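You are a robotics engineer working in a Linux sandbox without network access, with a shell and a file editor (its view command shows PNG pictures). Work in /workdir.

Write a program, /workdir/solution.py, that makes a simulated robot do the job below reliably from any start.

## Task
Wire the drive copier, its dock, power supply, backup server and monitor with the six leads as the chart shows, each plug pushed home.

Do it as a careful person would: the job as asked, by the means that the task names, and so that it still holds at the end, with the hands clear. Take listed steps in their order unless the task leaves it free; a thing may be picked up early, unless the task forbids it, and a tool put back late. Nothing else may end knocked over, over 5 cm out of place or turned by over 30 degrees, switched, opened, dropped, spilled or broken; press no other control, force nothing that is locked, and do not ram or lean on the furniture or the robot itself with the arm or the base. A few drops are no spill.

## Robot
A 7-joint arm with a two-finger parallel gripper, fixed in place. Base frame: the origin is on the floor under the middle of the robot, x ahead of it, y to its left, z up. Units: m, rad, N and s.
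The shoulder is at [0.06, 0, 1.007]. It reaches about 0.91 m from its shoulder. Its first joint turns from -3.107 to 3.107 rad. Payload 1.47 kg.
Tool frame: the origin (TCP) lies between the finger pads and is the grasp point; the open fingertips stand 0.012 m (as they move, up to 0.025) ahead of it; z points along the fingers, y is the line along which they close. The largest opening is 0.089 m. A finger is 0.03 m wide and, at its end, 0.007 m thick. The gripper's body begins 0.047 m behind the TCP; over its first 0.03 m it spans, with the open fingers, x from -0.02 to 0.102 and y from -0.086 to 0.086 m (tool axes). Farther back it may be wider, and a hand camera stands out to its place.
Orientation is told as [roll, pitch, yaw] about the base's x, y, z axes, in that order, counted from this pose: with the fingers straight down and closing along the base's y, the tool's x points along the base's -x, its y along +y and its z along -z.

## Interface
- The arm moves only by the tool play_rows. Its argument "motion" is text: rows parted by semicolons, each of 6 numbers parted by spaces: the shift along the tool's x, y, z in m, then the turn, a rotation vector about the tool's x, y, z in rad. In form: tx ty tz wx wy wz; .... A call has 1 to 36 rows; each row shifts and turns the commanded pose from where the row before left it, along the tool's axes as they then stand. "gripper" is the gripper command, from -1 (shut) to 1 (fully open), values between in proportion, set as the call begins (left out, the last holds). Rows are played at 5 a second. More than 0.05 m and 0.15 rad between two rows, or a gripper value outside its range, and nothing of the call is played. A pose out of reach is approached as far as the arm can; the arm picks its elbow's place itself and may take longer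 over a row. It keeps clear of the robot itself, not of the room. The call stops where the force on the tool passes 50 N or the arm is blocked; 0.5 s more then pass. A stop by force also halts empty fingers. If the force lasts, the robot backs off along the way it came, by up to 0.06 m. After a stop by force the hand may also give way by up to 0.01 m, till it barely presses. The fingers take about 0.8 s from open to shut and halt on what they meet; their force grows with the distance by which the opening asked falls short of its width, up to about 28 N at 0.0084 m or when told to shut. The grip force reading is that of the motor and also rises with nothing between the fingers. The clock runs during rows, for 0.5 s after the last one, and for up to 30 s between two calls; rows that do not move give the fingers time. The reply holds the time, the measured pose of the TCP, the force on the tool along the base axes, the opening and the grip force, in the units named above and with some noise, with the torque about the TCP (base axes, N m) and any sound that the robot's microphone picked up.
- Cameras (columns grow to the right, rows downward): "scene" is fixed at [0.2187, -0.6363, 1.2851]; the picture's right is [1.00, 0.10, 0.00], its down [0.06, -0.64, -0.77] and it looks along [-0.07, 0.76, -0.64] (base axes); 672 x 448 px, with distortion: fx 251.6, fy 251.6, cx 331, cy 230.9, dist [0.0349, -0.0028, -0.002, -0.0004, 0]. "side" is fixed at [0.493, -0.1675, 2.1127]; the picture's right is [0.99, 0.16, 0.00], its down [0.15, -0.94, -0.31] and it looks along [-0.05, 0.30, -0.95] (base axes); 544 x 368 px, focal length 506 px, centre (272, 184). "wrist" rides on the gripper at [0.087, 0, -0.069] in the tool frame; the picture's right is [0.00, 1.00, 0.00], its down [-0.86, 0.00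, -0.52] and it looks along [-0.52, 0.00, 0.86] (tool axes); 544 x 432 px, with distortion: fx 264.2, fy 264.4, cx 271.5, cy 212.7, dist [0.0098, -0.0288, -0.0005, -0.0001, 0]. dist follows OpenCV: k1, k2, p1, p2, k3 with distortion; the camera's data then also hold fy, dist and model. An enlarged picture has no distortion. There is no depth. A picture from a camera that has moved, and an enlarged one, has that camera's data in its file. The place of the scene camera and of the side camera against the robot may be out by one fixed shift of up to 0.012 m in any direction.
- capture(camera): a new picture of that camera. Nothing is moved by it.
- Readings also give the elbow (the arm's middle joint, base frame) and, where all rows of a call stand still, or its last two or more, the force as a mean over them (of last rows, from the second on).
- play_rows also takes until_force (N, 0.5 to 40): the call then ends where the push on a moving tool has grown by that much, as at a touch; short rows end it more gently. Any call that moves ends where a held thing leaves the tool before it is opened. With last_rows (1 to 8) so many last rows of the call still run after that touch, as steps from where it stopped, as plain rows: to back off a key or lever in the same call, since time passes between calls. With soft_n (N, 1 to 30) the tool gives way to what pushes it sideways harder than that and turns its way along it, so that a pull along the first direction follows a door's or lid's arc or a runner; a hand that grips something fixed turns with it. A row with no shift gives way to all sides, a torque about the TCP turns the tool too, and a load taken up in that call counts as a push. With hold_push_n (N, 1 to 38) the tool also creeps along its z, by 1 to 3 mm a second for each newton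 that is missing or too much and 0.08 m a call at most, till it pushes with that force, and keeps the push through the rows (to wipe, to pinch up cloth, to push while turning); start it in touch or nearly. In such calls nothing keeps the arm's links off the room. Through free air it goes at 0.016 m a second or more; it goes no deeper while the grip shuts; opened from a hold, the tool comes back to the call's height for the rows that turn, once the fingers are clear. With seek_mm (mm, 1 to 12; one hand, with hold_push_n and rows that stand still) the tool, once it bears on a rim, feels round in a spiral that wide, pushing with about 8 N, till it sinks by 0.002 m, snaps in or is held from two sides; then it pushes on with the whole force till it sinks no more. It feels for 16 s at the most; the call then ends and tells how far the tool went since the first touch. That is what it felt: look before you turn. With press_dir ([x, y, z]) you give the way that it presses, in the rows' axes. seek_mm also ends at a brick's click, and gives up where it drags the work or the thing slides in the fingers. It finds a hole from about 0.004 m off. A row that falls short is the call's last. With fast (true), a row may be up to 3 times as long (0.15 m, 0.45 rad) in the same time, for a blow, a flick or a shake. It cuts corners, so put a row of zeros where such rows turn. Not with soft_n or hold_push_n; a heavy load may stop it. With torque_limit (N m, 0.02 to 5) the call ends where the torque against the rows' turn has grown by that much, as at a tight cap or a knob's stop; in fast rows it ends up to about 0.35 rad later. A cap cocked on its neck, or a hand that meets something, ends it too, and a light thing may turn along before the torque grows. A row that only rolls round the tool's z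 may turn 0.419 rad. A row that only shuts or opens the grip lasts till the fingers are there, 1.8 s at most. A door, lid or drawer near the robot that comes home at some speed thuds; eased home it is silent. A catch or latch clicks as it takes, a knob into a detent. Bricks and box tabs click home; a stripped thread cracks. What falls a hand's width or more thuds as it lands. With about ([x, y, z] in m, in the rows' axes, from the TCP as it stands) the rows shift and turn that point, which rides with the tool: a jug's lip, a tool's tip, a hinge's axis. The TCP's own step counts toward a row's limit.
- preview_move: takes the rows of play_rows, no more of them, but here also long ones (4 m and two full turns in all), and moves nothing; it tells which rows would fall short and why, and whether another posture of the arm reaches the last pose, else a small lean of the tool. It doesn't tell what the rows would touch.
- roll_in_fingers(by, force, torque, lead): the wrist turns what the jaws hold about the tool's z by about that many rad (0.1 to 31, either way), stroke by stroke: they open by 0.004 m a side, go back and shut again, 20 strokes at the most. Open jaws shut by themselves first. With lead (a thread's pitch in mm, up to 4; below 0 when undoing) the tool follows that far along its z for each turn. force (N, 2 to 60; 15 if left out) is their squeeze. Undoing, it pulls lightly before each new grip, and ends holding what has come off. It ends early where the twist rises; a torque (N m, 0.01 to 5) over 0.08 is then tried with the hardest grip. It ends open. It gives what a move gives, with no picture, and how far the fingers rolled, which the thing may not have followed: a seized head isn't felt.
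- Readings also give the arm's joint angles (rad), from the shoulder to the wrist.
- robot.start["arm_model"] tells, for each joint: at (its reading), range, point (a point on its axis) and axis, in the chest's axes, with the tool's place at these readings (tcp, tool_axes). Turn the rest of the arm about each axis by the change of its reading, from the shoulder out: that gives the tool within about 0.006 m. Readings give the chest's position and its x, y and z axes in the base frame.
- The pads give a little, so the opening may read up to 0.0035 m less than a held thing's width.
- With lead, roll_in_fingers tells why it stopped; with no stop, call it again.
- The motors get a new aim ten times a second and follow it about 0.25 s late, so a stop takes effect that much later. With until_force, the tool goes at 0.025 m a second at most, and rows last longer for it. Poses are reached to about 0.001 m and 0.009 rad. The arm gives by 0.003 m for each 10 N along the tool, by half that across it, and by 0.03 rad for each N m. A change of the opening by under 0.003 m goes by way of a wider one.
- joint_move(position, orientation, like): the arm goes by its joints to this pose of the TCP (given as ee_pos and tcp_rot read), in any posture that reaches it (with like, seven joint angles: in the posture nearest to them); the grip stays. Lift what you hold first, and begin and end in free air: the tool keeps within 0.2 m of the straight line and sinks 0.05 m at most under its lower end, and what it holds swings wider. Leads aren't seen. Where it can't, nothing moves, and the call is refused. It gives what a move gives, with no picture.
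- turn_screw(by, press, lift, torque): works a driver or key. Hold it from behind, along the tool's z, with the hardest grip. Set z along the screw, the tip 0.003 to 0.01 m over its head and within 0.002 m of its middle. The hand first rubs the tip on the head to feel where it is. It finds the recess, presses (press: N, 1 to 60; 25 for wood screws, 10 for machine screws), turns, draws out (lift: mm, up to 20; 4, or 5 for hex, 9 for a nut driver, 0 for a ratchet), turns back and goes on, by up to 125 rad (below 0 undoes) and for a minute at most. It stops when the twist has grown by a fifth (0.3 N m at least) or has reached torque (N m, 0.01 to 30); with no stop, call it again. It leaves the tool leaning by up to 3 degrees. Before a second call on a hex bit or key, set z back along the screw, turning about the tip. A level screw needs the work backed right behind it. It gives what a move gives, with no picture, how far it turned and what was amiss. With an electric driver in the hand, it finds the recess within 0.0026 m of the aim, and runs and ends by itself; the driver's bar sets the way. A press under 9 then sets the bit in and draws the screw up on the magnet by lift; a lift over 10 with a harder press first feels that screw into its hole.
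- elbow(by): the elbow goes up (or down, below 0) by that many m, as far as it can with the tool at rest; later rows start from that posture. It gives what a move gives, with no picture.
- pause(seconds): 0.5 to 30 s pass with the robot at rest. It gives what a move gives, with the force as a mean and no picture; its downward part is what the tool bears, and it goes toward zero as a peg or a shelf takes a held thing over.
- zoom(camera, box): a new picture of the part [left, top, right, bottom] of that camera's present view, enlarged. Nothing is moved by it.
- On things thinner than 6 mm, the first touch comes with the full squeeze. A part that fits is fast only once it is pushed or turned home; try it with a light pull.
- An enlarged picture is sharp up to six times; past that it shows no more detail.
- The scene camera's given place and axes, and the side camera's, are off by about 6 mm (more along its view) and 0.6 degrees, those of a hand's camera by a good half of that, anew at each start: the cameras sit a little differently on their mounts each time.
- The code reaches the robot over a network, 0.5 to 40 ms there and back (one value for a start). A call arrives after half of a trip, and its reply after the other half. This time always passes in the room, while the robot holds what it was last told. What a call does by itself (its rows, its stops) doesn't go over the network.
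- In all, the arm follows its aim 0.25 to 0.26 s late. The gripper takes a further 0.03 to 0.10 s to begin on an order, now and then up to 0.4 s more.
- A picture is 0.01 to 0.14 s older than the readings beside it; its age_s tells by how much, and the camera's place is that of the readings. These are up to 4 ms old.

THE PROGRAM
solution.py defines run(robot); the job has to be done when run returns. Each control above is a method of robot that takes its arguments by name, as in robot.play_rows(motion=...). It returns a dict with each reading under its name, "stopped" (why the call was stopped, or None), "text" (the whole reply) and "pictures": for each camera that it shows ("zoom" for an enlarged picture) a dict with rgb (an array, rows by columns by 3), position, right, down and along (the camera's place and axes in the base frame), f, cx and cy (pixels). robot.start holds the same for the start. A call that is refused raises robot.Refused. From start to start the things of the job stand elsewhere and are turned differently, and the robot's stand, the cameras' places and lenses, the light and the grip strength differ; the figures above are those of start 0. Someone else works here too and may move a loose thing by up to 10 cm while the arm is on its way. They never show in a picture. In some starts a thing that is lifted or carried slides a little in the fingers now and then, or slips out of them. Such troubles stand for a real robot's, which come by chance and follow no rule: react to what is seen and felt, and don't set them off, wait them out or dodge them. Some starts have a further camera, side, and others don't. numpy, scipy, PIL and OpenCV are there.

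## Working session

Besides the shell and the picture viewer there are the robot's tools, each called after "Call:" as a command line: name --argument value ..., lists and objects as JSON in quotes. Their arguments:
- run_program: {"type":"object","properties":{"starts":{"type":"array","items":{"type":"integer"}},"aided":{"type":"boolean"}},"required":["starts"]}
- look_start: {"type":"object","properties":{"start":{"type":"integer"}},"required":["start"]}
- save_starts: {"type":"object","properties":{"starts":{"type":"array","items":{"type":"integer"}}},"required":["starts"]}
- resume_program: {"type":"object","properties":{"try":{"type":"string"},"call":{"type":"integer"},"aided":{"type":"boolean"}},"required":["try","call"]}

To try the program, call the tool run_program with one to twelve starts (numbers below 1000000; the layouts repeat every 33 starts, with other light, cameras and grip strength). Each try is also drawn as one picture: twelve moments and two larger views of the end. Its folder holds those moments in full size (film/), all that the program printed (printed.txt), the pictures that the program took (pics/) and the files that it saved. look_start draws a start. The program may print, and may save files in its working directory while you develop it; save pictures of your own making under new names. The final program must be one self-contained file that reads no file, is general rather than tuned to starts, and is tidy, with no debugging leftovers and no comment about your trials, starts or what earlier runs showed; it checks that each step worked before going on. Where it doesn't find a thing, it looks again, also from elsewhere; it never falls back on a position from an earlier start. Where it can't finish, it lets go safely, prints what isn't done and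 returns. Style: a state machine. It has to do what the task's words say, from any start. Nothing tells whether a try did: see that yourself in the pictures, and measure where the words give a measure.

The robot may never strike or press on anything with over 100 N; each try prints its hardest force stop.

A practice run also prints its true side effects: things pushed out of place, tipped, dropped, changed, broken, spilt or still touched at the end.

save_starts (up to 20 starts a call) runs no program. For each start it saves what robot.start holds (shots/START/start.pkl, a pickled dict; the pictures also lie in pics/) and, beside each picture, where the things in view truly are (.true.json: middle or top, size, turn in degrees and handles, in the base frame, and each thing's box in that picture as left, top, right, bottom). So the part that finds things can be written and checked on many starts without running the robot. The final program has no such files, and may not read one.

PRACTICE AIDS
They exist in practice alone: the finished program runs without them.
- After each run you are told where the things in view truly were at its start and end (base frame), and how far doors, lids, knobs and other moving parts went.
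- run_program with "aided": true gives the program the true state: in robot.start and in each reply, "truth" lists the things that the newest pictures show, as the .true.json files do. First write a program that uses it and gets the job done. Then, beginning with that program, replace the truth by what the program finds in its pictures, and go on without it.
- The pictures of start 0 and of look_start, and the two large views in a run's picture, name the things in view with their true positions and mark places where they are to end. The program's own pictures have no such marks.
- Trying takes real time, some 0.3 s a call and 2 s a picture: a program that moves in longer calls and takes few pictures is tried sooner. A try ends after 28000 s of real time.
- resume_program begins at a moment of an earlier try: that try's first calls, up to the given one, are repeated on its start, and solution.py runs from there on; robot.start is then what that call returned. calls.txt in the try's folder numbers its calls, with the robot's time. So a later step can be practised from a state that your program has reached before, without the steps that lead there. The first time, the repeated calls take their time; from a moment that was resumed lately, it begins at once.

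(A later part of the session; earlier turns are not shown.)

```bash
cd /workdir && cat src/d_hand.py src/e_survey.py
```

```text
# ---------------------------------------------------------------- the arm

STILL = np.zeros(6)
WIDEST = 0.089
FREE_HEIGHT = USUAL_BENCH + 0.18


class Hand:
    """The arm, its gripper and its camera, with the readings of the last call."""

    def __init__(self, robot):
        self.robot, self.chain, self.sounds = robot, Chain(robot.start), ""
        self.note(robot.start)
        self.camera = View(robot.start["pictures"]["wrist"])
        self.camera_shift = self.axes.T @ (self.camera.origin - self.position)
        self.camera_axes = self.axes.T @ self.camera.axes
        self.mount = np.zeros(6)

    def note(self, reply):
        self.reply, self.width, self.joints = reply, reply["width"], np.array(reply["joint angles"])
        self.position, self.axes = np.array(reply["ee_pos"]), axes_of_reading(reply["tcp_rot"])
        self.sounds += "".join(line for line in reply.get("text", "").splitlines() if line.startswith("heard"))
        return reply

    def heard(self, sound):
        """Whether this sound was heard since the last time that was asked."""
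        before, self.sounds = self.sounds, self.sounds.replace(sound, "")
        return before != self.sounds

    def is_at(self, position, axes, slack=0.003):
        return np.linalg.norm(position - self.position) < slack and np.linalg.norm(turn_vector(axes.T @ self.axes)) < 0.04

    def play(self, rows, **options):
        for first in range(0, len(rows), 36):
            motion = "; ".join(" ".join(f"{value:.6f}" for value in row) for row in rows[first:first + 36])
            if self.note(self.robot.play_rows(motion=motion, **options))["stopped"]:
                break
        return self.reply

    def move(self, position, axes=None, step=0.04, still=1, **options):
        """Goes along a straight line, mending a miss once, and tells whether it got there."""
        axes = self.axes if axes is None else axes
        for _ in range(2):
            shift, twist = position - self.position, turn_vector(self.axes.T @ axes)
            count = int(max(np.linalg.norm(shift) / step, np.linalg.norm(twist) / 0.14)) + 1
            rows = [np.r_[(self.axes @ turn(twist * i / count)).T @ shift, twist] / count for i in range(count)]
            if self.play(rows + [STILL] * still, **options)["stopped"] or self.is_at(position, axes):
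                break
        return self.is_at(position, axes, 0.005)

    def joint_move(self, joints):
        position, axes = self.chain.forward(joints)[:2]
        try:
            self.note(self.robot.joint_move(position=position.tolist(), orientation=reading_of_axes(axes).tolist(),
                                            like=joints.tolist()))
        except self.robot.Refused:
            return False
        return self.is_at(position, axes, 0.01)

    def rise(self, height):
        if self.position[2] < height - 0.01:
            self.move(np.r_[self.position[:2], height], still=0)

    def swing_to(self, joints):
        """Goes into a posture from above, and tells whether it got there. A wide swing goes higher if it can."""
        position, axes = self.chain.forward(joints)[:2]
        for height in FREE_HEIGHT + np.array([0.06, 0.0] if np.abs(joints - self.joints).max() > 2 else [0.0]):
            over = self.chain.follow(joints, [(np.r_[position[:2], max(height, position[2])], axes)])
            if over is not None:
                self.rise(height)
                return self.joint_move(over) and (position[2] > height - 0.002 or self.move(position, axes, still=0))
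        return False

    def swing(self, position, axes, postures=None):
        """Goes through free air to a pose, in a roomy posture; tells whether it got there."""
        postures = list(self.chain.postures(position, axes)) if postures is None else postures
        postures = sorted(postures, key=lambda q: np.sum((q - self.joints) ** 2) + 2 * np.sum(q[[2, 4]] ** 2))
        if any(self.swing_to(joints) for joints in postures[:4]):
            return True
        between = (self.position + position) / 2 - self.chain.shoulder
        rest = np.array([yaw_of(between), -0.2, 0.0, 2.1, 0.0, 1.2, 0.0])
        return bool(postures) and self.swing_to(rest) and self.swing_to(postures[0])

    def open(self, width):
        self.play([STILL] * 2, gripper=2 * width / WIDEST - 1)

    def settle(self):
        self.note(self.robot.pause(seconds=0.5))

    def pose_for_camera(self, origin, axes):
        return origin - axes @ self.camera_shift, axes

    def perch(self, target, distance, yaws, tilts, has_room=lambda position, axes: True):
        """Puts the camera where it has the target in the clear part of its picture; tells whether it could."""
        for tilt, yaw in product(tilts, yaws):
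            axes = hand_axes(yaw, tilt)
            pose = self.pose_for_camera(target - distance * axes @ self.camera_axes @ [0.0, -0.3, 1.0], axes)
            if has_room(*pose) and self.swing(*pose):
                self.settle()
                return True
        return False

    def look(self, points=None):
        """A view from the hand: the whole picture, or enlarged around the points."""
        if points is None:
            return View(self.robot.capture(camera="wrist")["pictures"]["wrist"], self.mount)
        self.camera.given_origin = self.position + self.axes @ self.camera_shift
        self.camera.given_axes = self.axes @ self.camera_axes
        self.camera.set_mount(self.mount)
        pixels = self.camera.project(points)
        low = np.clip(pixels.min(0), 0, self.camera.size - 60)
        box = np.r_[low, np.clip(pixels.max(0), low + 60, self.camera.size)].astype(int).tolist()
        return View(self.robot.zoom(camera="wrist", box=box)["pictures"]["zoom"], self.mount)


# ---------------------------------------------------------------- finding the bench

def find_copier(hand):
    """Looks down from ever new bearings till the copier's whole outline is in view; None if it never is."""
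    shoulder = hand.chain.shoulder
    spot = spot_copier([View(picture) for picture in hand.robot.start["pictures"].values()], shoulder)
    sweep = [shoulder + 0.55 * heading(yaw) for yaw in deg([0, 50, -50, 100, -100])]
    for target in ([] if spot is None else [spot]) + sweep:
        for _ in range(3):
            yaw = yaw_of(target - shoulder)
            if not hand.perch(np.r_[target[:2], USUAL_BENCH], 0.39, [yaw], deg([33, 20, 45])):
                break
            view = hand.look()
            target = spot_copier([view], shoulder)
            if target is None:
                break
            copier = fit_copier(view, target, yaw)
            if copier is not None:
                return copier
    return None


def view_front(hand, device, side, steep):
    """Adds a close view of a device's front, from its left (side 1) or its right (side -1)."""
    target = device.foot + 0.04 * UP
    bearing = device.yaw + np.clip(wrap(yaw_of(target - hand.chain.shoulder) - device.yaw), -0.3, 0.3)
    for tilt, elevation, aside in deg([(54, 42, 22), (46, 46, 22), (38, 54, 22), (34, 56, 32), (38, 54, 5)])[2 * steep:]:
        yaw = bearing - side * aside
        origin = target + 0.235 * (np.sin(elevation) * UP - np.cos(elevation) * heading(yaw))
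        if hand.swing(*hand.pose_for_camera(origin, hand_axes(yaw, tilt))):
            hand.settle()
            device.views.append(hand.look([target + across * (device.width / 2 + 0.025) * device.right + rise * UP
                                           for across in (-1, 1) for rise in (-0.05, 0.05)]))
            return


def map_fronts(hand, copier):
    """All devices with their sockets measured, or None. It also calibrates the hand's camera."""
    devices = []
    for index, name in enumerate(("copier", "supply", "dock", "server", "monitor")):
        device = Device(name, copier.foot + DEVICES[name][0] * copier.right, copier.yaw) if devices else copier
        for side, steep in ((1, index % 2), (-1, 1 - index % 2), (1, 1 - index % 2), (-1, index % 2)):
            view_front(hand, device, side, steep)
            if len(device.views) >= 2 and search_front(device, 0.025, 0.0 if devices else deg(9)) > 0.4:
                break
        else:
            return None
        devices.append(device)
        adjust(devices[:1], hand.mount, 0.004)
    for reach in (0.005, 0.003, 0.002):
        hand.mount, misses = adjust(devices, hand.mount, reach)
    return {device.name: device for device in devices} if max(misses.values()) < 0.0015 else None
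```

```bash
cd /workdir && cat src/f_plan.py
```

```text
# ---------------------------------------------------------------- grasps and ways

PAD_END = np.array([0.0, 0.0, 0.0245])
CARRY_HEIGHT, CARRY_DEPTH = 0.060, -0.090
HOVER, DRAG_HEIGHT = 0.06, 0.015
TIPPING = deg(54)


@cache
def hand_points(opening):
    """Points on the hand's surface in the tool's axes: pads, fingers, links, knuckles, body, wrist, camera."""
    half = opening / 2
    parts = ((-0.015, 0.015, half + 0.007, 0.012, 0.0245), (-0.015, 0.015, half + 0.007, -0.010, 0.012),
             (-0.011, 0.011, half + 0.0145, -0.014, 0.014), (-0.011, 0.011, half + 0.019, -0.028, -0.014),
             (-0.018, 0.018, 0.053 + 0.45 * opening, -0.050, -0.035), (-0.022, 0.032, 0.053, -0.080, -0.047),
             (-0.040, 0.045, 0.053, -0.160, -0.080), (-0.042, 0.042, 0.042, -0.300, -0.160), (0.070, 0.104, 0.016, -0.100, -0.052))
    points = []
    for back, front, side, top, end in parts:
        low, high = np.array([back, -side, top]), np.array([front, side, end])
        spacing = 0.006 if top > 0 else 0.013 if top > -0.1 else 0.03
        box = np.array(list(product(*(np.linspace(a, b, int((b - a) / spacing) + 2) for a, b in zip(low, high)))))
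        points.append(box[(np.isclose(box, low) | np.isclose(box, high)).any(1)])
    return np.concatenate(points)


class Room:
    """What the hand keeps clear of: the devices and seated plugs as boxes in the row's frame, and loose plugs."""

    def __init__(self, row, seated_places, loose):
        boxes = [(-0.46, 0.025, 0, -0.30, 0.12, 0.128), (0.26, 0.05, 0, 0.47, 0.15, 0.28), (-0.7, 0.13, 0, 0.7, 0.4, 0.4)]
        for place, width, _, _ in DEVICES.values():
            boxes += [(place - width / 2, 0, 0, place + width / 2, BOX_DEPTH, BOX_HEIGHT),
                      (place - 0.012, -0.023, 0, place + 0.012, 0, 0.006)]
        boxes += [(place - 0.009, -0.045, 0.028, place + 0.009, 0, 0.040) for place in seated_places]
        self.row, self.low, self.high, self.loose = row, np.array(boxes)[:, :3], np.array(boxes)[:, 3:], loose

    def clearance(self, position, axes, opening):
        """The hand's distance from the nearest thing, up to 0.03."""
        points = position + hand_points(round(opening, 3)) @ axes.T
        local = self.row.to_row(points)
        near = ((self.low < local.max(0) + 0.03) & (self.high > local.min(0) - 0.03)).all(1)
        gaps = [np.maximum(self.low[near] - local[:, None], local[:, None] - self.high[near]).reshape(-1, 3)]
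        gaps += [np.abs((points - plug.middle) @ plug.axes) - [HALF_BODY + 0.003, plug.width / 2 - 0.001, plug.height / 2]
                 for plug in self.loose if np.linalg.norm(plug.middle - position) < 0.1]
        return np.sqrt(np.min(np.sum(np.maximum(np.concatenate(gaps), 0) ** 2, -1), initial=0.03 ** 2))

    def is_passable(self, start, end, opening):
        """Whether the hand has room on the straight way between two poses."""
        twist = turn_vector(start[1].T @ end[1])
        return all(self.clearance(start[0] + part * (end[0] - start[0]), start[1] @ turn(part * twist), opening) > 0.0025
                   for part in (0.2, 0.4, 0.6, 0.8))

    def aloft(self, point):
        """The place over a point at which a plug is carried."""
        place, depth, _ = self.row.to_row(point)
        return self.row.from_row(np.array([place, min(depth, CARRY_DEPTH), CARRY_HEIGHT]))


def between_pads(plug, position, axes, along=0.0):
    """A plug in the tool's axes, as pads that close on it at a place along it will leave it: centred and square."""
    ahead = axes.T @ plug.axes[:, 0] * [1, 0, 1]
    ahead /= np.linalg.norm(ahead)
    left = np.array([0.0, np.sign(axes[:, 1] @ plug.axes[:, 1]), 0.0])
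    hold = axes.T @ (plug.middle + along * plug.axes[:, 0] - position) * [1, 0, 1]
    return plug.at(hold - along * ahead, np.array([ahead, left, np.cross(ahead, left)]).T)


def pose_holding(held, middle, axes):
    """The tool's pose that puts the held plug at a pose."""
    tool = axes @ held.axes.T
    return middle - tool @ held.middle, tool


def way_aloft(room, held, position, axes, middle, goal_axes):
    """The tool's poses that lift a held plug and bring it over a goal."""
    lifted = room.aloft(position + axes @ held.middle) - axes @ held.middle
    return [(position + 0.015 * UP, axes), (lifted, axes), pose_holding(held, room.aloft(middle), goal_axes)]


Style = namedtuple("Style", "cost direct tilt skew roll flipped along play")


def pad_lead(tilt):
    """How far the middle of the pads' hold on a lying plug is ahead of the middle of their ends."""
    return 0.003 / np.tan(tilt) - 0.003 * np.tan(tilt) - 0.015 * np.cos(tilt) if tilt > deg(25) else -0.015 * tilt


def plug_styles():
    """The ways to hold a plug, the plainest first. A direct one leaves its nose free for a socket."""
    styles = []
    for tilt, skew, roll, flipped, play in product((45, 38, 30, 53, 60, 15, 0, -15), (0, 12, -12, 24, -24, 36, -36),
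                                                   (0, 8, -8), (False, True), (0.010, 0.006)):
        if roll and (abs(skew) in (12, 36) or tilt in (38, 53)):
            continue
        cost = 0.02 * abs(tilt - 45) + 0.05 * abs(skew) + 0.2 * abs(roll) + 0.3 * flipped + 100 * (0.010 - play)
        holds = [(False, along, 2.0 + 60 * abs(along)) for along in ((0.0,) if skew else (0.0, -0.007, 0.007))]
        if tilt > 25 and abs(skew) < 30 and not roll and not flipped:
            foremost = 0.011 - 0.015 * np.cos(deg(tilt)) + pad_lead(deg(tilt))
            holds += [(True, foremost, 0.0), (True, foremost - 0.003, 0.4)]
        styles += [Style(cost + extra, direct, *deg([tilt, skew, roll]), flipped, along, play) for direct, along, extra in holds]
    return sorted(styles)


PLUG_STYLES = plug_styles()
TIPPING_STYLES = sorted(style._replace(cost=style.cost - 2.9 + 4 * abs(style.tilt)) for style in PLUG_STYLES if not style.direct)
CABLE_STYLES = sorted(Style(0.01 * abs(tilt - 15), False, deg(tilt), 0, 0, flipped, 0, 0.011)
                      for tilt in (15, 0, 30, 45, -15) for flipped in (False, True))


class Grasp:
    """A way to take a lying plug, or a stretch of cable, by its sides."""

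    def __init__(self, plug, style, bench_height):
        self.plug, self.style, self.cost = plug, style, style.cost
        self.opening = plug.width * np.cos(style.skew) + 2 * HALF_BODY * abs(np.sin(style.skew)) + style.play
        yaw = plug.yaw + style.skew + np.pi * style.flipped
        self.axes = hand_axes(yaw, style.tilt, style.roll)
        self.position = plug.middle + style.along * plug.axes[:, 0] - pad_lead(style.tilt) * heading(yaw) - self.axes @ PAD_END
        points = hand_points(round(self.opening, 3))
        floor = max(bench_height + 0.0015, plug.middle[2] - (0.001 if plug.on_side else plug.height / 2 - 0.0005))
        rise = floor - self.position[2] - (points @ self.axes[2]).min()
        self.position += rise / np.cos(style.roll) * (level_axes(yaw) @ [0, -np.sin(style.roll), np.cos(style.roll)])
        self.headroom = self.position[2] + (points[points[:, 2] < -0.03] @ self.axes[2]).min() - bench_height
        self.held = between_pads(plug, self.position, self.axes, style.along)

    def clutter(self, sheets, bench_height):
        """How surely a cable lies where the pads come down and close, from 0 to 1."""
        sides = np.arange(self.plug.width / 2 + 0.0015, self.opening / 2 + 0.008, 0.0015)
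        local = np.array(list(product(np.linspace(-0.016, 0.016, 17), np.r_[sides, -sides], (0.0245, 0.019, 0.012))))
        points = self.position + local @ self.axes.T
        aside = np.abs((points - self.plug.middle) @ self.plug.axes[:, 1]) - self.plug.width / 2
        own = cover(sheets, points, [self.plug.colour]) * (aside > 0.005)
        others = cover(sheets, points, other_leads(self.plug.colour)) * (aside > 0.001)
        weights = np.interp(points[:, 2] - bench_height, (0.005, 0.008, 0.016, 0.030), (1, 0.35, 0.2, 0))
        return np.sort(np.maximum(own, others) * weights)[-10:].mean()


def trailing(cable, pulls):
    """Where a cable's first point comes to as its last point is drawn along the bench, for each pull."""
    points = np.repeat(cable[:, None], len(pulls), axis=1)
    links = np.linalg.norm(np.diff(cable, axis=0), axis=1)
    for _ in range(8):
        points[-1] += pulls / 8
        for index in reversed(range(len(links))):
            slack = points[index] - points[index + 1]
            points[index] = points[index + 1] + slack * np.minimum(links[index] / np.linalg.norm(slack, axis=1), 1)[:, None]
    return points[0] + np.exp(-links.sum() / 0.06) * (cable[0] + pulls - points[0])


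# joints is the posture over the grasp. The plug then goes to its socket, or to a resting place, or is drawn by its cable.
Plan = namedtuple("Plan", "grasp joints socket_axes place pull", defaults=[None] * 3)


class Planner:
    """Plans the next step on a loose plug's way to its socket. failed lists where grasps of its lead went wrong."""

    def __init__(self, chain, room, sheets, plug, socket, failed):
        self.chain, self.room, self.sheets, self.plug, self.socket, self.failed = chain, room, sheets, plug, socket, failed
        self.row, self.bench_height = room.row, room.row.foot[2]

    def grasps(self, thing, styles, limit):
        """Yields the grasps for which the hand has room, the best first, up to a cost."""
        waiting, near_devices = [], self.row.to_row(thing.middle)[1] > -0.08
        for index, style in enumerate(takewhile(lambda style: style.cost <= limit, styles)):
            while waiting and waiting[0][0] <= style.cost:
                yield heappop(waiting)[2]
            if style.roll and not near_devices:
                continue
            grasp = Grasp(thing, style, self.bench_height)
            clearance = self.room.clearance(grasp.position, grasp.axes, grasp.opening)
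            if clearance > 0.0025 and grasp.headroom > 0.018:
                grasp.cost += 150 * max(0.008 - clearance, 0) + 5 * grasp.clutter(self.sheets, self.bench_height)
                grasp.cost += sum(2 * np.exp(-np.linalg.norm(grasp.position - position) / 0.008) for position in self.failed)
                heappush(waiting, (grasp.cost, index, grasp))
        yield from (grasp for cost, _, grasp in sorted(waiting) if cost <= limit)

    def posture_for(self, grasp, poses):
        """A posture over a grasp from which the arm can take it and go through the poses, or None."""
        for joints in self.chain.postures(grasp.position + HOVER * UP, grasp.axes):
            if self.chain.follow(joints, [(grasp.position, grasp.axes)] + poses) is not None:
                return joints
        return None

    def posture_to_carry(self, grasp, middle, axes, last):
        way = way_aloft(self.room, grasp.held, grasp.position, grasp.axes, middle, axes)
        return self.posture_for(grasp, way + [last]) if self.room.is_passable(*way[1:], self.plug.width) else None

    def to_socket(self, grasp):
        """The plan that pushes the plug home with this grasp, or None."""
        middle = self.socket - HALF_BODY * self.row.inward
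        toward_arm = np.sign(wrap(yaw_of(self.socket - self.chain.shoulder) - self.row.yaw))
        for skew in deg([0, 3, 6]):
            axes = level_axes(self.row.yaw + toward_arm * skew) @ turn([0, -deg(2 + skew / deg(2)), 0])
            home = pose_holding(grasp.held, middle, axes)
            if (self.chain.spare_reach(*home) > (0.012 if skew < deg(5) else 0.003)
                    and self.room.clearance(*home, grasp.plug.width + 0.008) > 0.001):
                joints = self.posture_to_carry(grasp, middle, axes, home)
                return None if joints is None else Plan(grasp, joints, socket_axes=axes)
        return None

    def crowding(self, middles, axes):
        """How hard it would be to take the plug if it lay at each of these places."""
        patch = np.array(list(product(np.arange(-0.040, 0.029, 0.002), np.arange(-0.022, 0.023, 0.002), [0])))
        weights = np.where(np.abs(patch[:, 0]) < 0.017, 1.0, 0.3 * (np.abs(patch[:, 1]) < 0.009))
        points, colour = middles[:, None] + patch @ axes.T, self.plug.colour
        clutter = np.maximum(cover(self.sheets, points, other_leads(colour)), 0.15 * cover(self.sheets, points, [colour])) @ weights
        places, depths, _ = self.row.to_row(middles).T
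        outside = np.maximum(np.maximum(depths + 0.10, -0.235 - depths), np.maximum(-0.52 - places, places - 0.40))
        return (np.minimum(clutter / 10, 3 + clutter / 100) + 100 * np.maximum(outside, 0)
                + sum(6 * ramp(np.linalg.norm(middles - other.middle, axis=1), 0.06, 0.035) for other in self.room.loose))

    @cached_property
    def resting_places(self):
        """Poses at which the plug could lie flat to be taken anew, the best first."""
        flat = self.plug.rolled() if self.plug.on_side else self.plug
        spots = product(np.arange(-0.5, 0.35, 0.015), np.arange(-0.235, -0.10, 0.015), [flat.height / 2])
        middles = self.row.from_row(np.array(list(spots)))
        reach = np.linalg.norm(flat.middle - self.socket) / 2 + 0.15
        middles = middles[np.linalg.norm(middles - (flat.middle + self.socket) / 2, axis=1) < reach]
        ways = 8 * np.linalg.norm(middles - flat.middle, axis=1) + 5 * np.linalg.norm(middles - self.socket, axis=1)
        places = []
        for swing in deg([0, 30, 60, 90, -30, -60]):
            axes = level_axes(self.row.yaw + swing)
            costs = self.crowding(middles, axes) + ways + 0.3 * abs(swing)
            places += [(cost, flat.at(middle, axes)) for cost, middle in zip(costs, middles)]
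        roomy = (place for _, place in sorted(places, key=lambda place: place[0])
                 if min(self.chain.spare_reach(place.middle, hand_axes(place.yaw + swing, deg(53))) for swing in (0, 0.4)) > 0.03)
        return list(islice(roomy, 150))

    def tipped(self, grasp, place, sway):
        """The pose at which a plug held on its side is let go so that it tips over onto its face."""
        axes = place.axes @ turn([sway * TIPPING, 0, 0])
        position, tool = pose_holding(grasp.held, place.middle, axes)
        lowest = min(position[2] + (hand_points(round(grasp.opening, 3)) @ tool[2]).min() - 0.002,
                     place.middle[2] + (self.plug.hull() @ axes[2]).min())
        return self.plug.at(place.middle + (self.bench_height - lowest) * UP, axes)

    def to_rest(self, grasp, sway):
        """The plan that lays the plug down where a direct grasp can take it to its socket, or None."""
        styles = [style for style in PLUG_STYLES if style.direct and style.skew == 0 and style.cost < 0.35]
        refused = []
        for place in self.resting_places:
            if any(place.yaw == other.yaw and np.linalg.norm(place.middle - other.middle) < 0.06 for other in refused):
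                continue
            rest = self.tipped(grasp, place, sway) if self.plug.on_side else place
            down = pose_holding(grasp.held, rest.middle, rest.axes)
            if self.chain.spare_reach(*down) < 0.01:
                continue
            if self.room.clearance(*down, grasp.opening) > (0.02 if self.plug.on_side else 0.008):
                joints = self.posture_to_carry(grasp, place.middle, place.axes, down)
                if joints is not None and any(self.to_socket(Grasp(place, style, self.bench_height)) for style in styles):
                    return Plan(grasp, joints, place=rest)
            refused.append(place)
            if len(refused) > 7:
                break
        return None

    def by_body(self, limit, sway):
        """How to take the plug to its socket or else to a resting place, or None. sway is the way to tip it."""
        hopeless = set()
        limit -= 4.5 * entanglement(self.sheets, self.plug)
        for grasp in self.grasps(self.plug, TIPPING_STYLES if self.plug.on_side else PLUG_STYLES, limit):
            kind = grasp.style[1:6]
            if kind in hopeless or self.chain.spare_reach(grasp.position, grasp.axes) < 0.005:
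                continue
            hopeless.add(kind)
            if self.posture_for(grasp, []) is not None:
                plan = self.to_socket(grasp) if grasp.style.direct else self.to_rest(grasp, sway)
                if plan is not None:
                    return plan
        return None

    def by_cable(self):
        """How to draw the plug into the open by its cable, or None."""
        plug, cable, options = self.plug, trace(self.sheets, self.plug), []
        pulls = np.array([length * heading(yaw) for length in (0.05, 0.08, 0.11, 0.15) for yaw in np.arange(16) * np.pi / 8])
        for index in range(4, len(cable) - 2, 2):
            stretch = plug.at(cable[index], level_axes(yaw_of(cable[index - 2] - cable[index + 2])))
            stretch.width = stretch.height = CABLE
            seen = cover(self.sheets, cable[index - 1:index + 2], [plug.colour]).min() > 0.3
            if not seen or self.row.to_row(stretch.middle)[1] < BENCH_EDGE + 0.012:
                continue
            ends = trailing(np.r_[[plug.middle], cable[:index + 1:2]], pulls)
            costs = (self.crowding(ends, plug.axes) + 4 * np.linalg.norm(ends - self.socket, axis=1) + 0.04 * index
                     + 4 * ramp(np.linalg.norm(ends - plug.middle, axis=1), 0.05, 0.015) + ramp(pulls @ stretch.axes[:, 0], 0, 0.05)
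                     + 100 * np.maximum(BENCH_EDGE + 0.03 - self.row.to_row(stretch.middle + pulls)[:, 1], 0))
            options += [(grasp.cost + costs[best], grasp, pulls[best])
                        for grasp in self.grasps(stretch, CABLE_STYLES, 5) for best in np.argsort(costs)[:4]]
        for _, grasp, pull in sorted(options, key=lambda option: option[0]):
            start, end = ((grasp.position + DRAG_HEIGHT * UP + part * pull, grasp.axes) for part in (0, 1))
            if (min(self.chain.spare_reach(grasp.position + part * pull, grasp.axes) for part in (0, 1)) > 0.005
                    and self.room.is_passable(start, end, grasp.opening)
                    and self.room.clearance(grasp.position + pull, grasp.axes, grasp.opening) > 0.0025):
                joints = self.posture_for(grasp, [end])
                if joints is not None:
                    return Plan(grasp, joints, pull=pull)
        return None
```

```bash
cd /workdir && cat src/g_job.py
```

```text
# ---------------------------------------------------------------- the job

# Other things being equal, the leads go in this order, so that finished loops seldom cover loose leads.
ORDER = ("red", "white", "purple", "black", "yellow", "green")
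PORTS = {port: colour for colour, ports in CHART.items() for port in ports}
LOOP_DEPTH = 0.195

# How much higher than its socket each further push of a plug comes in.
PUSHES = (0.0, 0.0, -0.0035, 0.0035)
MOST_TRIES, MOST_CHECKS = 14, 7


class Job:
    """The state machine. Each state is a method that gives the next state, or None at the end."""

    def __init__(self, robot):
        self.hand = Hand(robot)
        self.devices, self.row = None, None
        self.seated, self.seats, self.sheets, self.loose = set(), {}, [], {}
        self.tries, self.pulls, self.snags, self.tips = Counter(), Counter(), Counter(), Counter()
        self.failed = {colour: [] for colour in CHART}
        self.searches, self.checks, self.pushes, self.way = 0, 0, 0, []
        self.port, self.plug, self.felt, self.room, self.plan, self.held = (None,) * 6

    # What is known of the bench

    def socket(self, port):
        return self.devices[port[0]].socket(port[1])

    def plug_at_home(self, port):
        return Plug(PORTS[port], self.socket(port) - HALF_BODY * self.row.inward, level_axes(self.row.yaw))

    def free_ports(self, colour):
        return [port for port in CHART[colour] if port not in self.seated]

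    def room_around(self, plug):
        return Room(self.row, [self.row.to_row(self.socket(port))[0] for port in self.seated],
                    [other for plugs in self.loose.values() for other in plugs if other is not plug])

    def planner(self, sheets):
        return Planner(self.hand.chain, self.room, sheets, self.plug, self.socket(self.port), self.failed[self.plug.colour])

    def is_seated(self, plug, view):
        """Whether what seems to lie on the bench is a plug in its socket."""
        seen = [view.on_plane(view.project(self.plug_at_home(port).middle), plug.middle, UP)[0]
                for port in CHART[plug.colour] if port in self.seated]
        return any(np.linalg.norm(point - plug.middle) < 0.018 for point in seen)

    def loose_plugs(self, sheets, colour):
        return distinct([plug for sheet in sheets for plug in sheet.plugs(colour) if not self.is_seated(plug, sheet.view)])

    def scan(self, places, reach, distance, tilts):
        """Looks over the bench from above these places along the row, and notes the loose plugs."""
        hand, row, self.sheets = self.hand, self.row, []
        for place in sorted(places, key=lambda place: abs(place - row.to_row(hand.position)[0])):
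            target = row.from_row(np.array([place, -0.145, 0]))
            if hand.perch(target, distance, row.yaw + deg([0, 15, -15]), deg(tilts)):
                for side in (-1, 1):
                    box = np.array(list(product((place, place + side * reach), (-0.32, 0.02), [0])))
                    self.sheets.append(Sheet(hand.look(row.from_row(box)), row))
        self.loose = {colour: self.loose_plugs(self.sheets, colour)[:len(self.free_ports(colour))]
                      for colour in CHART if self.free_ports(colour)}

    def next_plug(self, colour):
        """The lead's plug that goes next, with its socket, such that its loop won't cross itself."""
        plugs, ports = self.loose[colour], self.free_ports(colour)
        if len(plugs) == 1:
            return plugs[0], min(ports, key=lambda port: np.linalg.norm(self.socket(port) - plugs[0].middle) + self.tries[port] // 7)
        left = plugs[0].axes[:, 1] + plugs[1].axes[:, 1]
        pairs = zip(sorted(plugs, key=lambda plug: -plug.middle @ left), ports)
        return min(pairs, key=lambda pair: self.tries[pair[1]] // 5 - pair[0].middle @ self.row.inward)

    def urgency(self, colour):
        """Lower for a lead that is begun, that lies free, and whose loop won't come down on other plugs."""
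        setbacks = len(self.failed[colour])
        if len(self.free_ports(colour)) == 1:
            return 3 * setbacks - 12
        left, right = (self.row.to_row(self.socket(port))[0] for port in CHART[colour])
        angles = np.linspace(0, np.pi, 60)
        loop = self.row.from_row(np.c_[(left + right + (right - left) * np.cos(angles)) / 2, -LOOP_DEPTH * np.sin(angles), 0 * angles])
        others = [plug for other in other_leads(colour) for plug in self.loose.get(other, [])]
        gaps = [min(np.linalg.norm(loop - plug.middle + back * plug.axes[:, 0], axis=1).min() for back in (0, 0.035)) for plug in others]
        return (1.2 * ORDER.index(colour) + 2 * np.sum(np.exp(-(np.array(gaps) / 0.035) ** 2)) + 1.5 * setbacks
                + 2 * sum(entanglement(self.sheets, plug) for plug in self.loose[colour]))

    # What is in the hand

    def holds(self, plug):
        """Whether the fingers stand as they do on this plug. A square one may be held across its corners."""
        widest = plug.width * np.sqrt(2) if plug.width == plug.height else plug.width
        slack = 0.0009 if 0 < abs(plug.width - plug.height) < 0.003 else 0.0014
        return plug.width - slack < self.hand.width < widest + slack

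    def plug_in_hand(self):
        return self.held.at(self.hand.position + self.hand.axes @ self.held.middle, self.hand.axes @ self.held.axes)

    def measure_in_hand(self):
        """The held plug in the tool's axes, as the hand's camera sees it."""
        hand, plug = self.hand, self.plug_in_hand()
        view = hand.look(plug.surroundings(0.03))
        plug.width += (hand.width - plug.width) * (1 - 2 * plug.rounding / plug.width) * (hand.width > plug.width + 0.001) - 0.0003
        guesses = [plug.at(plug.middle + slide * plug.axes[:, 0], plug.axes) for slide in (0, -0.006, 0.006)]
        seen = between_pads(max(guesses, key=lambda guess: guess.refine([view], SLIDING)), hand.position, hand.axes)
        seen.width = self.held.width
        return seen

    def goes(self, poses):
        """Carries the plug through the poses; stops where the lead tugs or the plug is lost."""
        hand = self.hand
        for position, axes in poses:
            self.way.append((hand.position, hand.axes))
            if not hand.move(position, axes, step=0.02, until_force=min(4 + 2 * self.snags[self.port], 12)) or hand.width < 0.006:
                return False
        return True

    def let_go(self):
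        hand = self.hand
        hand.open(max(hand.width + 0.008, self.plan.grasp.opening))
        if abs(hand.axes[2, 1]) > 0.3:
            hand.move(hand.position - 0.035 * hand.axes[:, 2], step=0.005, still=0)
        hand.move(hand.position + 0.07 * UP, step=0.015, still=0)

    def pose_before_socket(self, gap):
        axes = self.plan.socket_axes
        tip = self.socket(self.port) - gap * self.row.inward + PUSHES[self.pushes] * UP
        return pose_holding(self.held, tip - (HALF_BODY + self.plug.tip) * axes[:, 0], axes)

    def press(self, rows, force, **options):
        """Presses the held plug toward the devices; tells whether it snapped in."""
        self.hand.heard("snap")
        self.hand.play(rows, hold_push_n=force, press_dir=(self.hand.axes.T @ self.row.inward).tolist(), **options)
        return self.hand.heard("snap")

    def rock_home(self):
        """Presses a plug that is part of the way in, and rocks it about its nose."""
        swings = [np.r_[0, 0, 0, deg(1.5) * self.held.axes[:, axis] * way]
                  for axis in (1, 2) for way in (1, 1, -1, -1, -1, -1, 1, 1)]
        nose = self.held.middle + HALF_BODY * self.held.axes[:, 0]
        return self.press([STILL] * 5, 28) or self.press([STILL] * 3 + swings + [STILL] * 2, 28, about=nose.tolist())

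    # The states

    def find_row(self):
        self.searches += 1
        copier = find_copier(self.hand)
        self.devices = None if copier is None else map_fronts(self.hand, copier)
        if self.devices is None:
            return self.find_row if self.searches < 3 else self.finish
        self.row = self.devices["copier"]
        return self.survey

    def survey(self):
        if self.hand.heard("pop") or len(self.seated) == len(PORTS):
            return self.verify
        self.scan((-0.27, 0.24), 0.28, 0.42, (15, 5, 25, 35, 45))
        return self.choose

    def choose(self):
        """Goes on with a plug that was just laid down; else takes the most urgent lead."""
        place, self.plan = self.plan and self.plan.place, None
        leads = [colour for colour in self.loose if min(self.tries[port] for port in self.free_ports(colour)) < MOST_TRIES]
        if not leads:
            return self.verify
        laid_down = [plug for plug in self.loose[place.colour] if np.linalg.norm(plug.middle - place.middle) < 0.04] if place else []
        colour = min(leads, key=self.urgency)
        if laid_down and self.tries[self.port] < MOST_TRIES:
            self.plug = min(laid_down, key=lambda plug: np.linalg.norm(plug.middle - place.middle))
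        elif self.loose[colour]:
            self.plug, self.port = self.next_plug(colour)
        else:
            self.plug, self.port = None, min(self.free_ports(colour), key=self.tries.__getitem__)
        self.tries[self.port] += 1
        return self.inspect if self.plug else self.search

    def search(self):
        """Looks more closely for a missing plug; failing that, plans to draw its lead in from the bench's edge."""
        colour, tries = PORTS[self.port], self.tries[self.port]
        self.scan(np.array([-0.37, -0.03, 0.31]) + 0.04 * (tries % 3 - 1), 0.21, 0.38, np.roll((15, 30, 5, 45), tries // 2))
        if self.loose[colour]:
            self.plug = self.loose[colour][0]
            return self.inspect
        ends = [end for end in (sheet.outermost(colour) for sheet in self.sheets) if end]
        if ends:
            self.plug = min(ends, key=lambda end: self.row.to_row(end.middle)[1])
            self.room = self.room_around(self.plug)
            self.plan = self.planner(self.sheets).by_cable()
        if self.plan is None:
            self.failed[colour].append(self.socket(self.port))
        return self.grasp if self.plan else self.choose

    def inspect(self):
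        """Measures the chosen plug from above and from aslant, and plans how to take it."""
        hand, plug, views, failed = self.hand, self.plug, [], self.failed[self.plug.colour]
        self.room = self.room_around(plug)
        yaws = [plug.yaw, self.row.yaw, yaw_of(plug.middle - hand.chain.shoulder)]
        for distance, tilts in ((0.21, deg([12, 22, 0])), (0.26, deg([45, 53, 36]))):
            if hand.perch(plug.middle, distance, yaws, tilts, lambda *pose: self.room.clearance(*pose, hand.width) > 0.02):
                views.append(hand.look(plug.surroundings(0.05)))
        sheets = [Sheet(view, self.row) for view in views]
        found = [other for other in self.loose_plugs(sheets, plug.colour) if np.linalg.norm(other.middle - plug.middle) < 0.02]
        if found:
            shapes = sorted((found[0], found[0].rolled()), key=lambda shape: shape.on_side)
            fits = [shape.refine(views, LYING) for shape in shapes]
            known = self.felt is not None and np.linalg.norm(self.felt.middle - plug.middle) < 0.015
            self.plug = shapes[self.felt.on_side if known else int(fits[1] > fits[0] + 0.1)]
        planner, sway = self.planner(sheets[:1] + self.sheets), (-1) ** self.tips[plug.colour]
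        limit = 4.3 + 2.5 * self.pulls[plug.colour] - 0.7 * len(failed) - 3 * self.snags[self.port]
        if found:
            self.plan = planner.by_body(limit, sway) or planner.by_cable() or planner.by_body(np.inf, sway) or planner.by_body(12, -sway)
        elif sum(np.linalg.norm(point - plug.middle) < 0.01 for point in failed):
            self.plan = planner.by_cable()
        if self.plan is None:
            failed.append(plug.middle)
        return self.grasp if self.plan else self.survey

    def grasp(self):
        hand, grasp, by_cable = self.hand, self.plan.grasp, self.plan.pull is not None
        self.felt, self.way = None, []
        hand.open(grasp.opening)
        if not hand.swing(grasp.position + HOVER * UP, grasp.axes, [self.plan.joints]):
            return self.give_up
        hand.move(grasp.position + 0.025 * UP, grasp.axes, step=0.015, still=2)
        hand.move(grasp.position - 0.002 * by_cable * UP, grasp.axes, step=0.003, until_force=3)
        if hand.position[2] - grasp.position[2] > (0.002 if by_cable else 0.005):
            return self.give_up
        if hand.reply["stopped"] and not by_cable:
            hand.move(hand.position + 0.001 * UP)
        hand.play([STILL] * 5, gripper=-1)
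        if by_cable:
            return self.pull_cable if 0.0012 < hand.width < 0.0075 else self.give_up
        self.held = between_pads(self.plug, hand.position, hand.axes, grasp.style.along)
        if self.holds(self.plug):
            return self.carry
        if self.holds(self.plug.rolled()):
            self.felt = self.plug.rolled()
        return self.carry if self.felt is None and self.plan.place is not None and hand.width > 0.008 else self.give_up

    def give_up(self):
        if self.felt is None:
            self.failed[self.plug.colour].append(self.plan.grasp.position)
        self.let_go()
        self.plan = None
        return self.survey

    def pull_cable(self):
        """Draws a plug into the open by its cable."""
        hand, start = self.hand, self.hand.position
        hand.move(start + DRAG_HEIGHT * UP, step=0.005, until_force=4)
        hand.move(start + DRAG_HEIGHT * UP + self.plan.pull, step=0.005, until_force=4)
        hand.move(np.r_[hand.position[:2], start[2] + 0.002], step=0.003, until_force=3)
        self.pulls[self.plug.colour] += 1
        self.let_go()
        return self.survey

    def carry(self):
        hand, place = self.hand, self.plan.place
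        goal = (self.socket(self.port), self.plan.socket_axes) if place is None else (place.middle, level_axes(place.yaw))
        if not self.goes(way_aloft(self.room, self.held, hand.position, hand.axes, *goal)):
            self.snags[self.port] += hand.width > 0.006
            return self.put_back
        self.pushes = 0
        return self.align if place is None else self.lay_down

    def lay_down(self):
        hand, place = self.hand, self.plan.place
        self.goes([pose_holding(self.held, place.middle + 0.015 * UP, place.axes)])
        hand.move(*pose_holding(self.held, place.middle + 0.0005 * UP, place.axes), step=0.003, until_force=3)
        self.tips[place.colour] += place.on_side
        self.let_go()
        return self.survey

    def put_back(self):
        """Takes a plug that can't go on back the way it came, and sets it down."""
        hand = self.hand
        for position, axes in reversed(self.way[1:4]):
            if hand.width < 0.006 or not hand.move(position, axes, step=0.02, until_force=6):
                break
        if hand.width > 0.006:
            drop = self.plug_in_hand().middle[2] - self.plug.height / 2 - self.row.foot[2]
            hand.move(hand.position - drop * UP, step=0.004, until_force=3)
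        return self.give_up

    def align(self):
        """Brings the plug before its socket and makes up for any slide in the fingers."""
        if not self.goes([self.pose_before_socket(0.022)]):
            return self.put_back
        self.hand.settle()
        held, seen = self.held, self.measure_in_hand()
        slide, _, rise = held.axes.T @ (seen.middle + HALF_BODY * (seen.axes[:, 0] - held.axes[:, 0]) - held.middle)
        if seen.fit > 0.55:
            moved = abs(rise) > 0.0035 or np.linalg.norm(turn_vector(seen.axes @ held.axes.T)) > deg(10)
            self.held = seen if moved or self.pushes == 1 else held.at(held.middle + slide * held.axes[:, 0], held.axes)
        return self.push if self.goes([self.pose_before_socket(0.003)]) else self.put_back

    def push(self):
        hand = self.hand
        if self.press([STILL] * 3, 20, seek_mm=5 if self.pushes == 0 else 6):
            return self.release
        gap = (self.plug_at_home(self.port).middle - self.plug_in_hand().middle) @ self.row.inward
        if gap < self.plug.tip - 0.004 and self.rock_home():
            return self.release
        hand.move(hand.position - 0.02 * self.row.inward, step=0.004)
        self.pushes += 1
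        return self.align if self.pushes < len(PUSHES) and self.holds(self.plug) else self.put_back

    def release(self):
        hand, colour = self.hand, self.plug.colour
        self.seated.add(self.port)
        self.seats[self.port] = self.plug, self.plan, self.held
        self.failed[colour], self.pulls[colour], self.snags[self.port] = [], 0, 0
        hand.open(max(hand.width, self.plug.width) + 0.008)
        hand.move(hand.position + 0.06 * UP - 0.04 * self.row.inward, step=0.015, still=0)
        return self.survey

    def gaps_at(self, device):
        """For each of a device's sockets that shows its plug: how far the plug stands out from home."""
        hand, room, gaps = self.hand, self.room_around(None), {}
        ports = [(device.name, label) for label in device.sockets if (device.name, label) in self.seats]
        for tilts, swings in (((15, 25, 35, 45), (0, 20, -20)), ((45, 35, 53), (30, -30, 0))):
            unseen = [port for port in ports if port not in gaps]
            if unseen and hand.perch(device.foot + SOCKET_HEIGHT * UP - 0.02 * device.inward, 0.27, device.yaw + deg(swings),
                                     deg(tilts), lambda *pose: room.clearance(*pose, hand.width) > 0.02):
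                for port in unseen:
                    home = self.plug_at_home(port)
                    view = hand.look(home.surroundings(0.032))
                    guesses = [home.at(home.middle - gap * device.inward, home.axes) for gap in (0.0, 0.005, 0.01)]
                    plug = max(guesses, key=lambda guess: guess.refine([view], SEATED))
                    if plug.fit > 0.45:
                        gaps[port] = (home.middle - plug.middle) @ device.inward
        return gaps

    def verify(self):
        """Looks at every plug that was put in, to see that it still is home."""
        self.checks += 1
        devices = sorted(self.devices.values(), key=lambda device: device.place)
        gaps = {port: gap for device in devices for port, gap in self.gaps_at(device).items()}
        self.seated, self.plan = {port for port, gap in gaps.items() if gap < 0.0025}, None
        if self.checks >= MOST_CHECKS:
            return self.finish
        if gaps.keys() - self.seated:
            self.port = max(gaps, key=gaps.get)
            return self.reseat
        pending = [port for port in PORTS if port not in self.seated and self.tries[port] < MOST_TRIES]
        return self.survey if pending else self.finish

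    def reseat(self):
        """Takes hold of a plug that stands out of its socket and pushes it home again."""
        hand = self.hand
        self.plug, self.plan, self.held = self.seats[self.port]
        position, axes = pose_holding(self.held, self.plug_at_home(self.port).middle - 0.007 * self.row.inward, self.plan.socket_axes)
        hand.open(self.plug.width + 0.014)
        if hand.swing(position + HOVER * UP - 0.03 * self.row.inward, axes):
            if hand.move(position, axes, step=0.004, until_force=3):
                hand.play([STILL] * 5, gripper=-1)
                if hand.width > 0.008 and not self.press([STILL] * 8, 20):
                    self.rock_home()
            hand.open(self.plug.width + 0.014)
            hand.move(hand.position + 0.06 * UP - 0.04 * self.row.inward, step=0.015, still=0)
        return self.verify

    def finish(self):
        self.hand.rise(FREE_HEIGHT + 0.05)
        for (device, label), colour in PORTS.items():
            if (device, label) not in self.seated:
                print(f"Not done: the {colour} lead is not in the {device}'s {label} socket.")
        return None


def run(robot):
    state = Job(robot).find_row
    while state is not None:
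        state = state()
```

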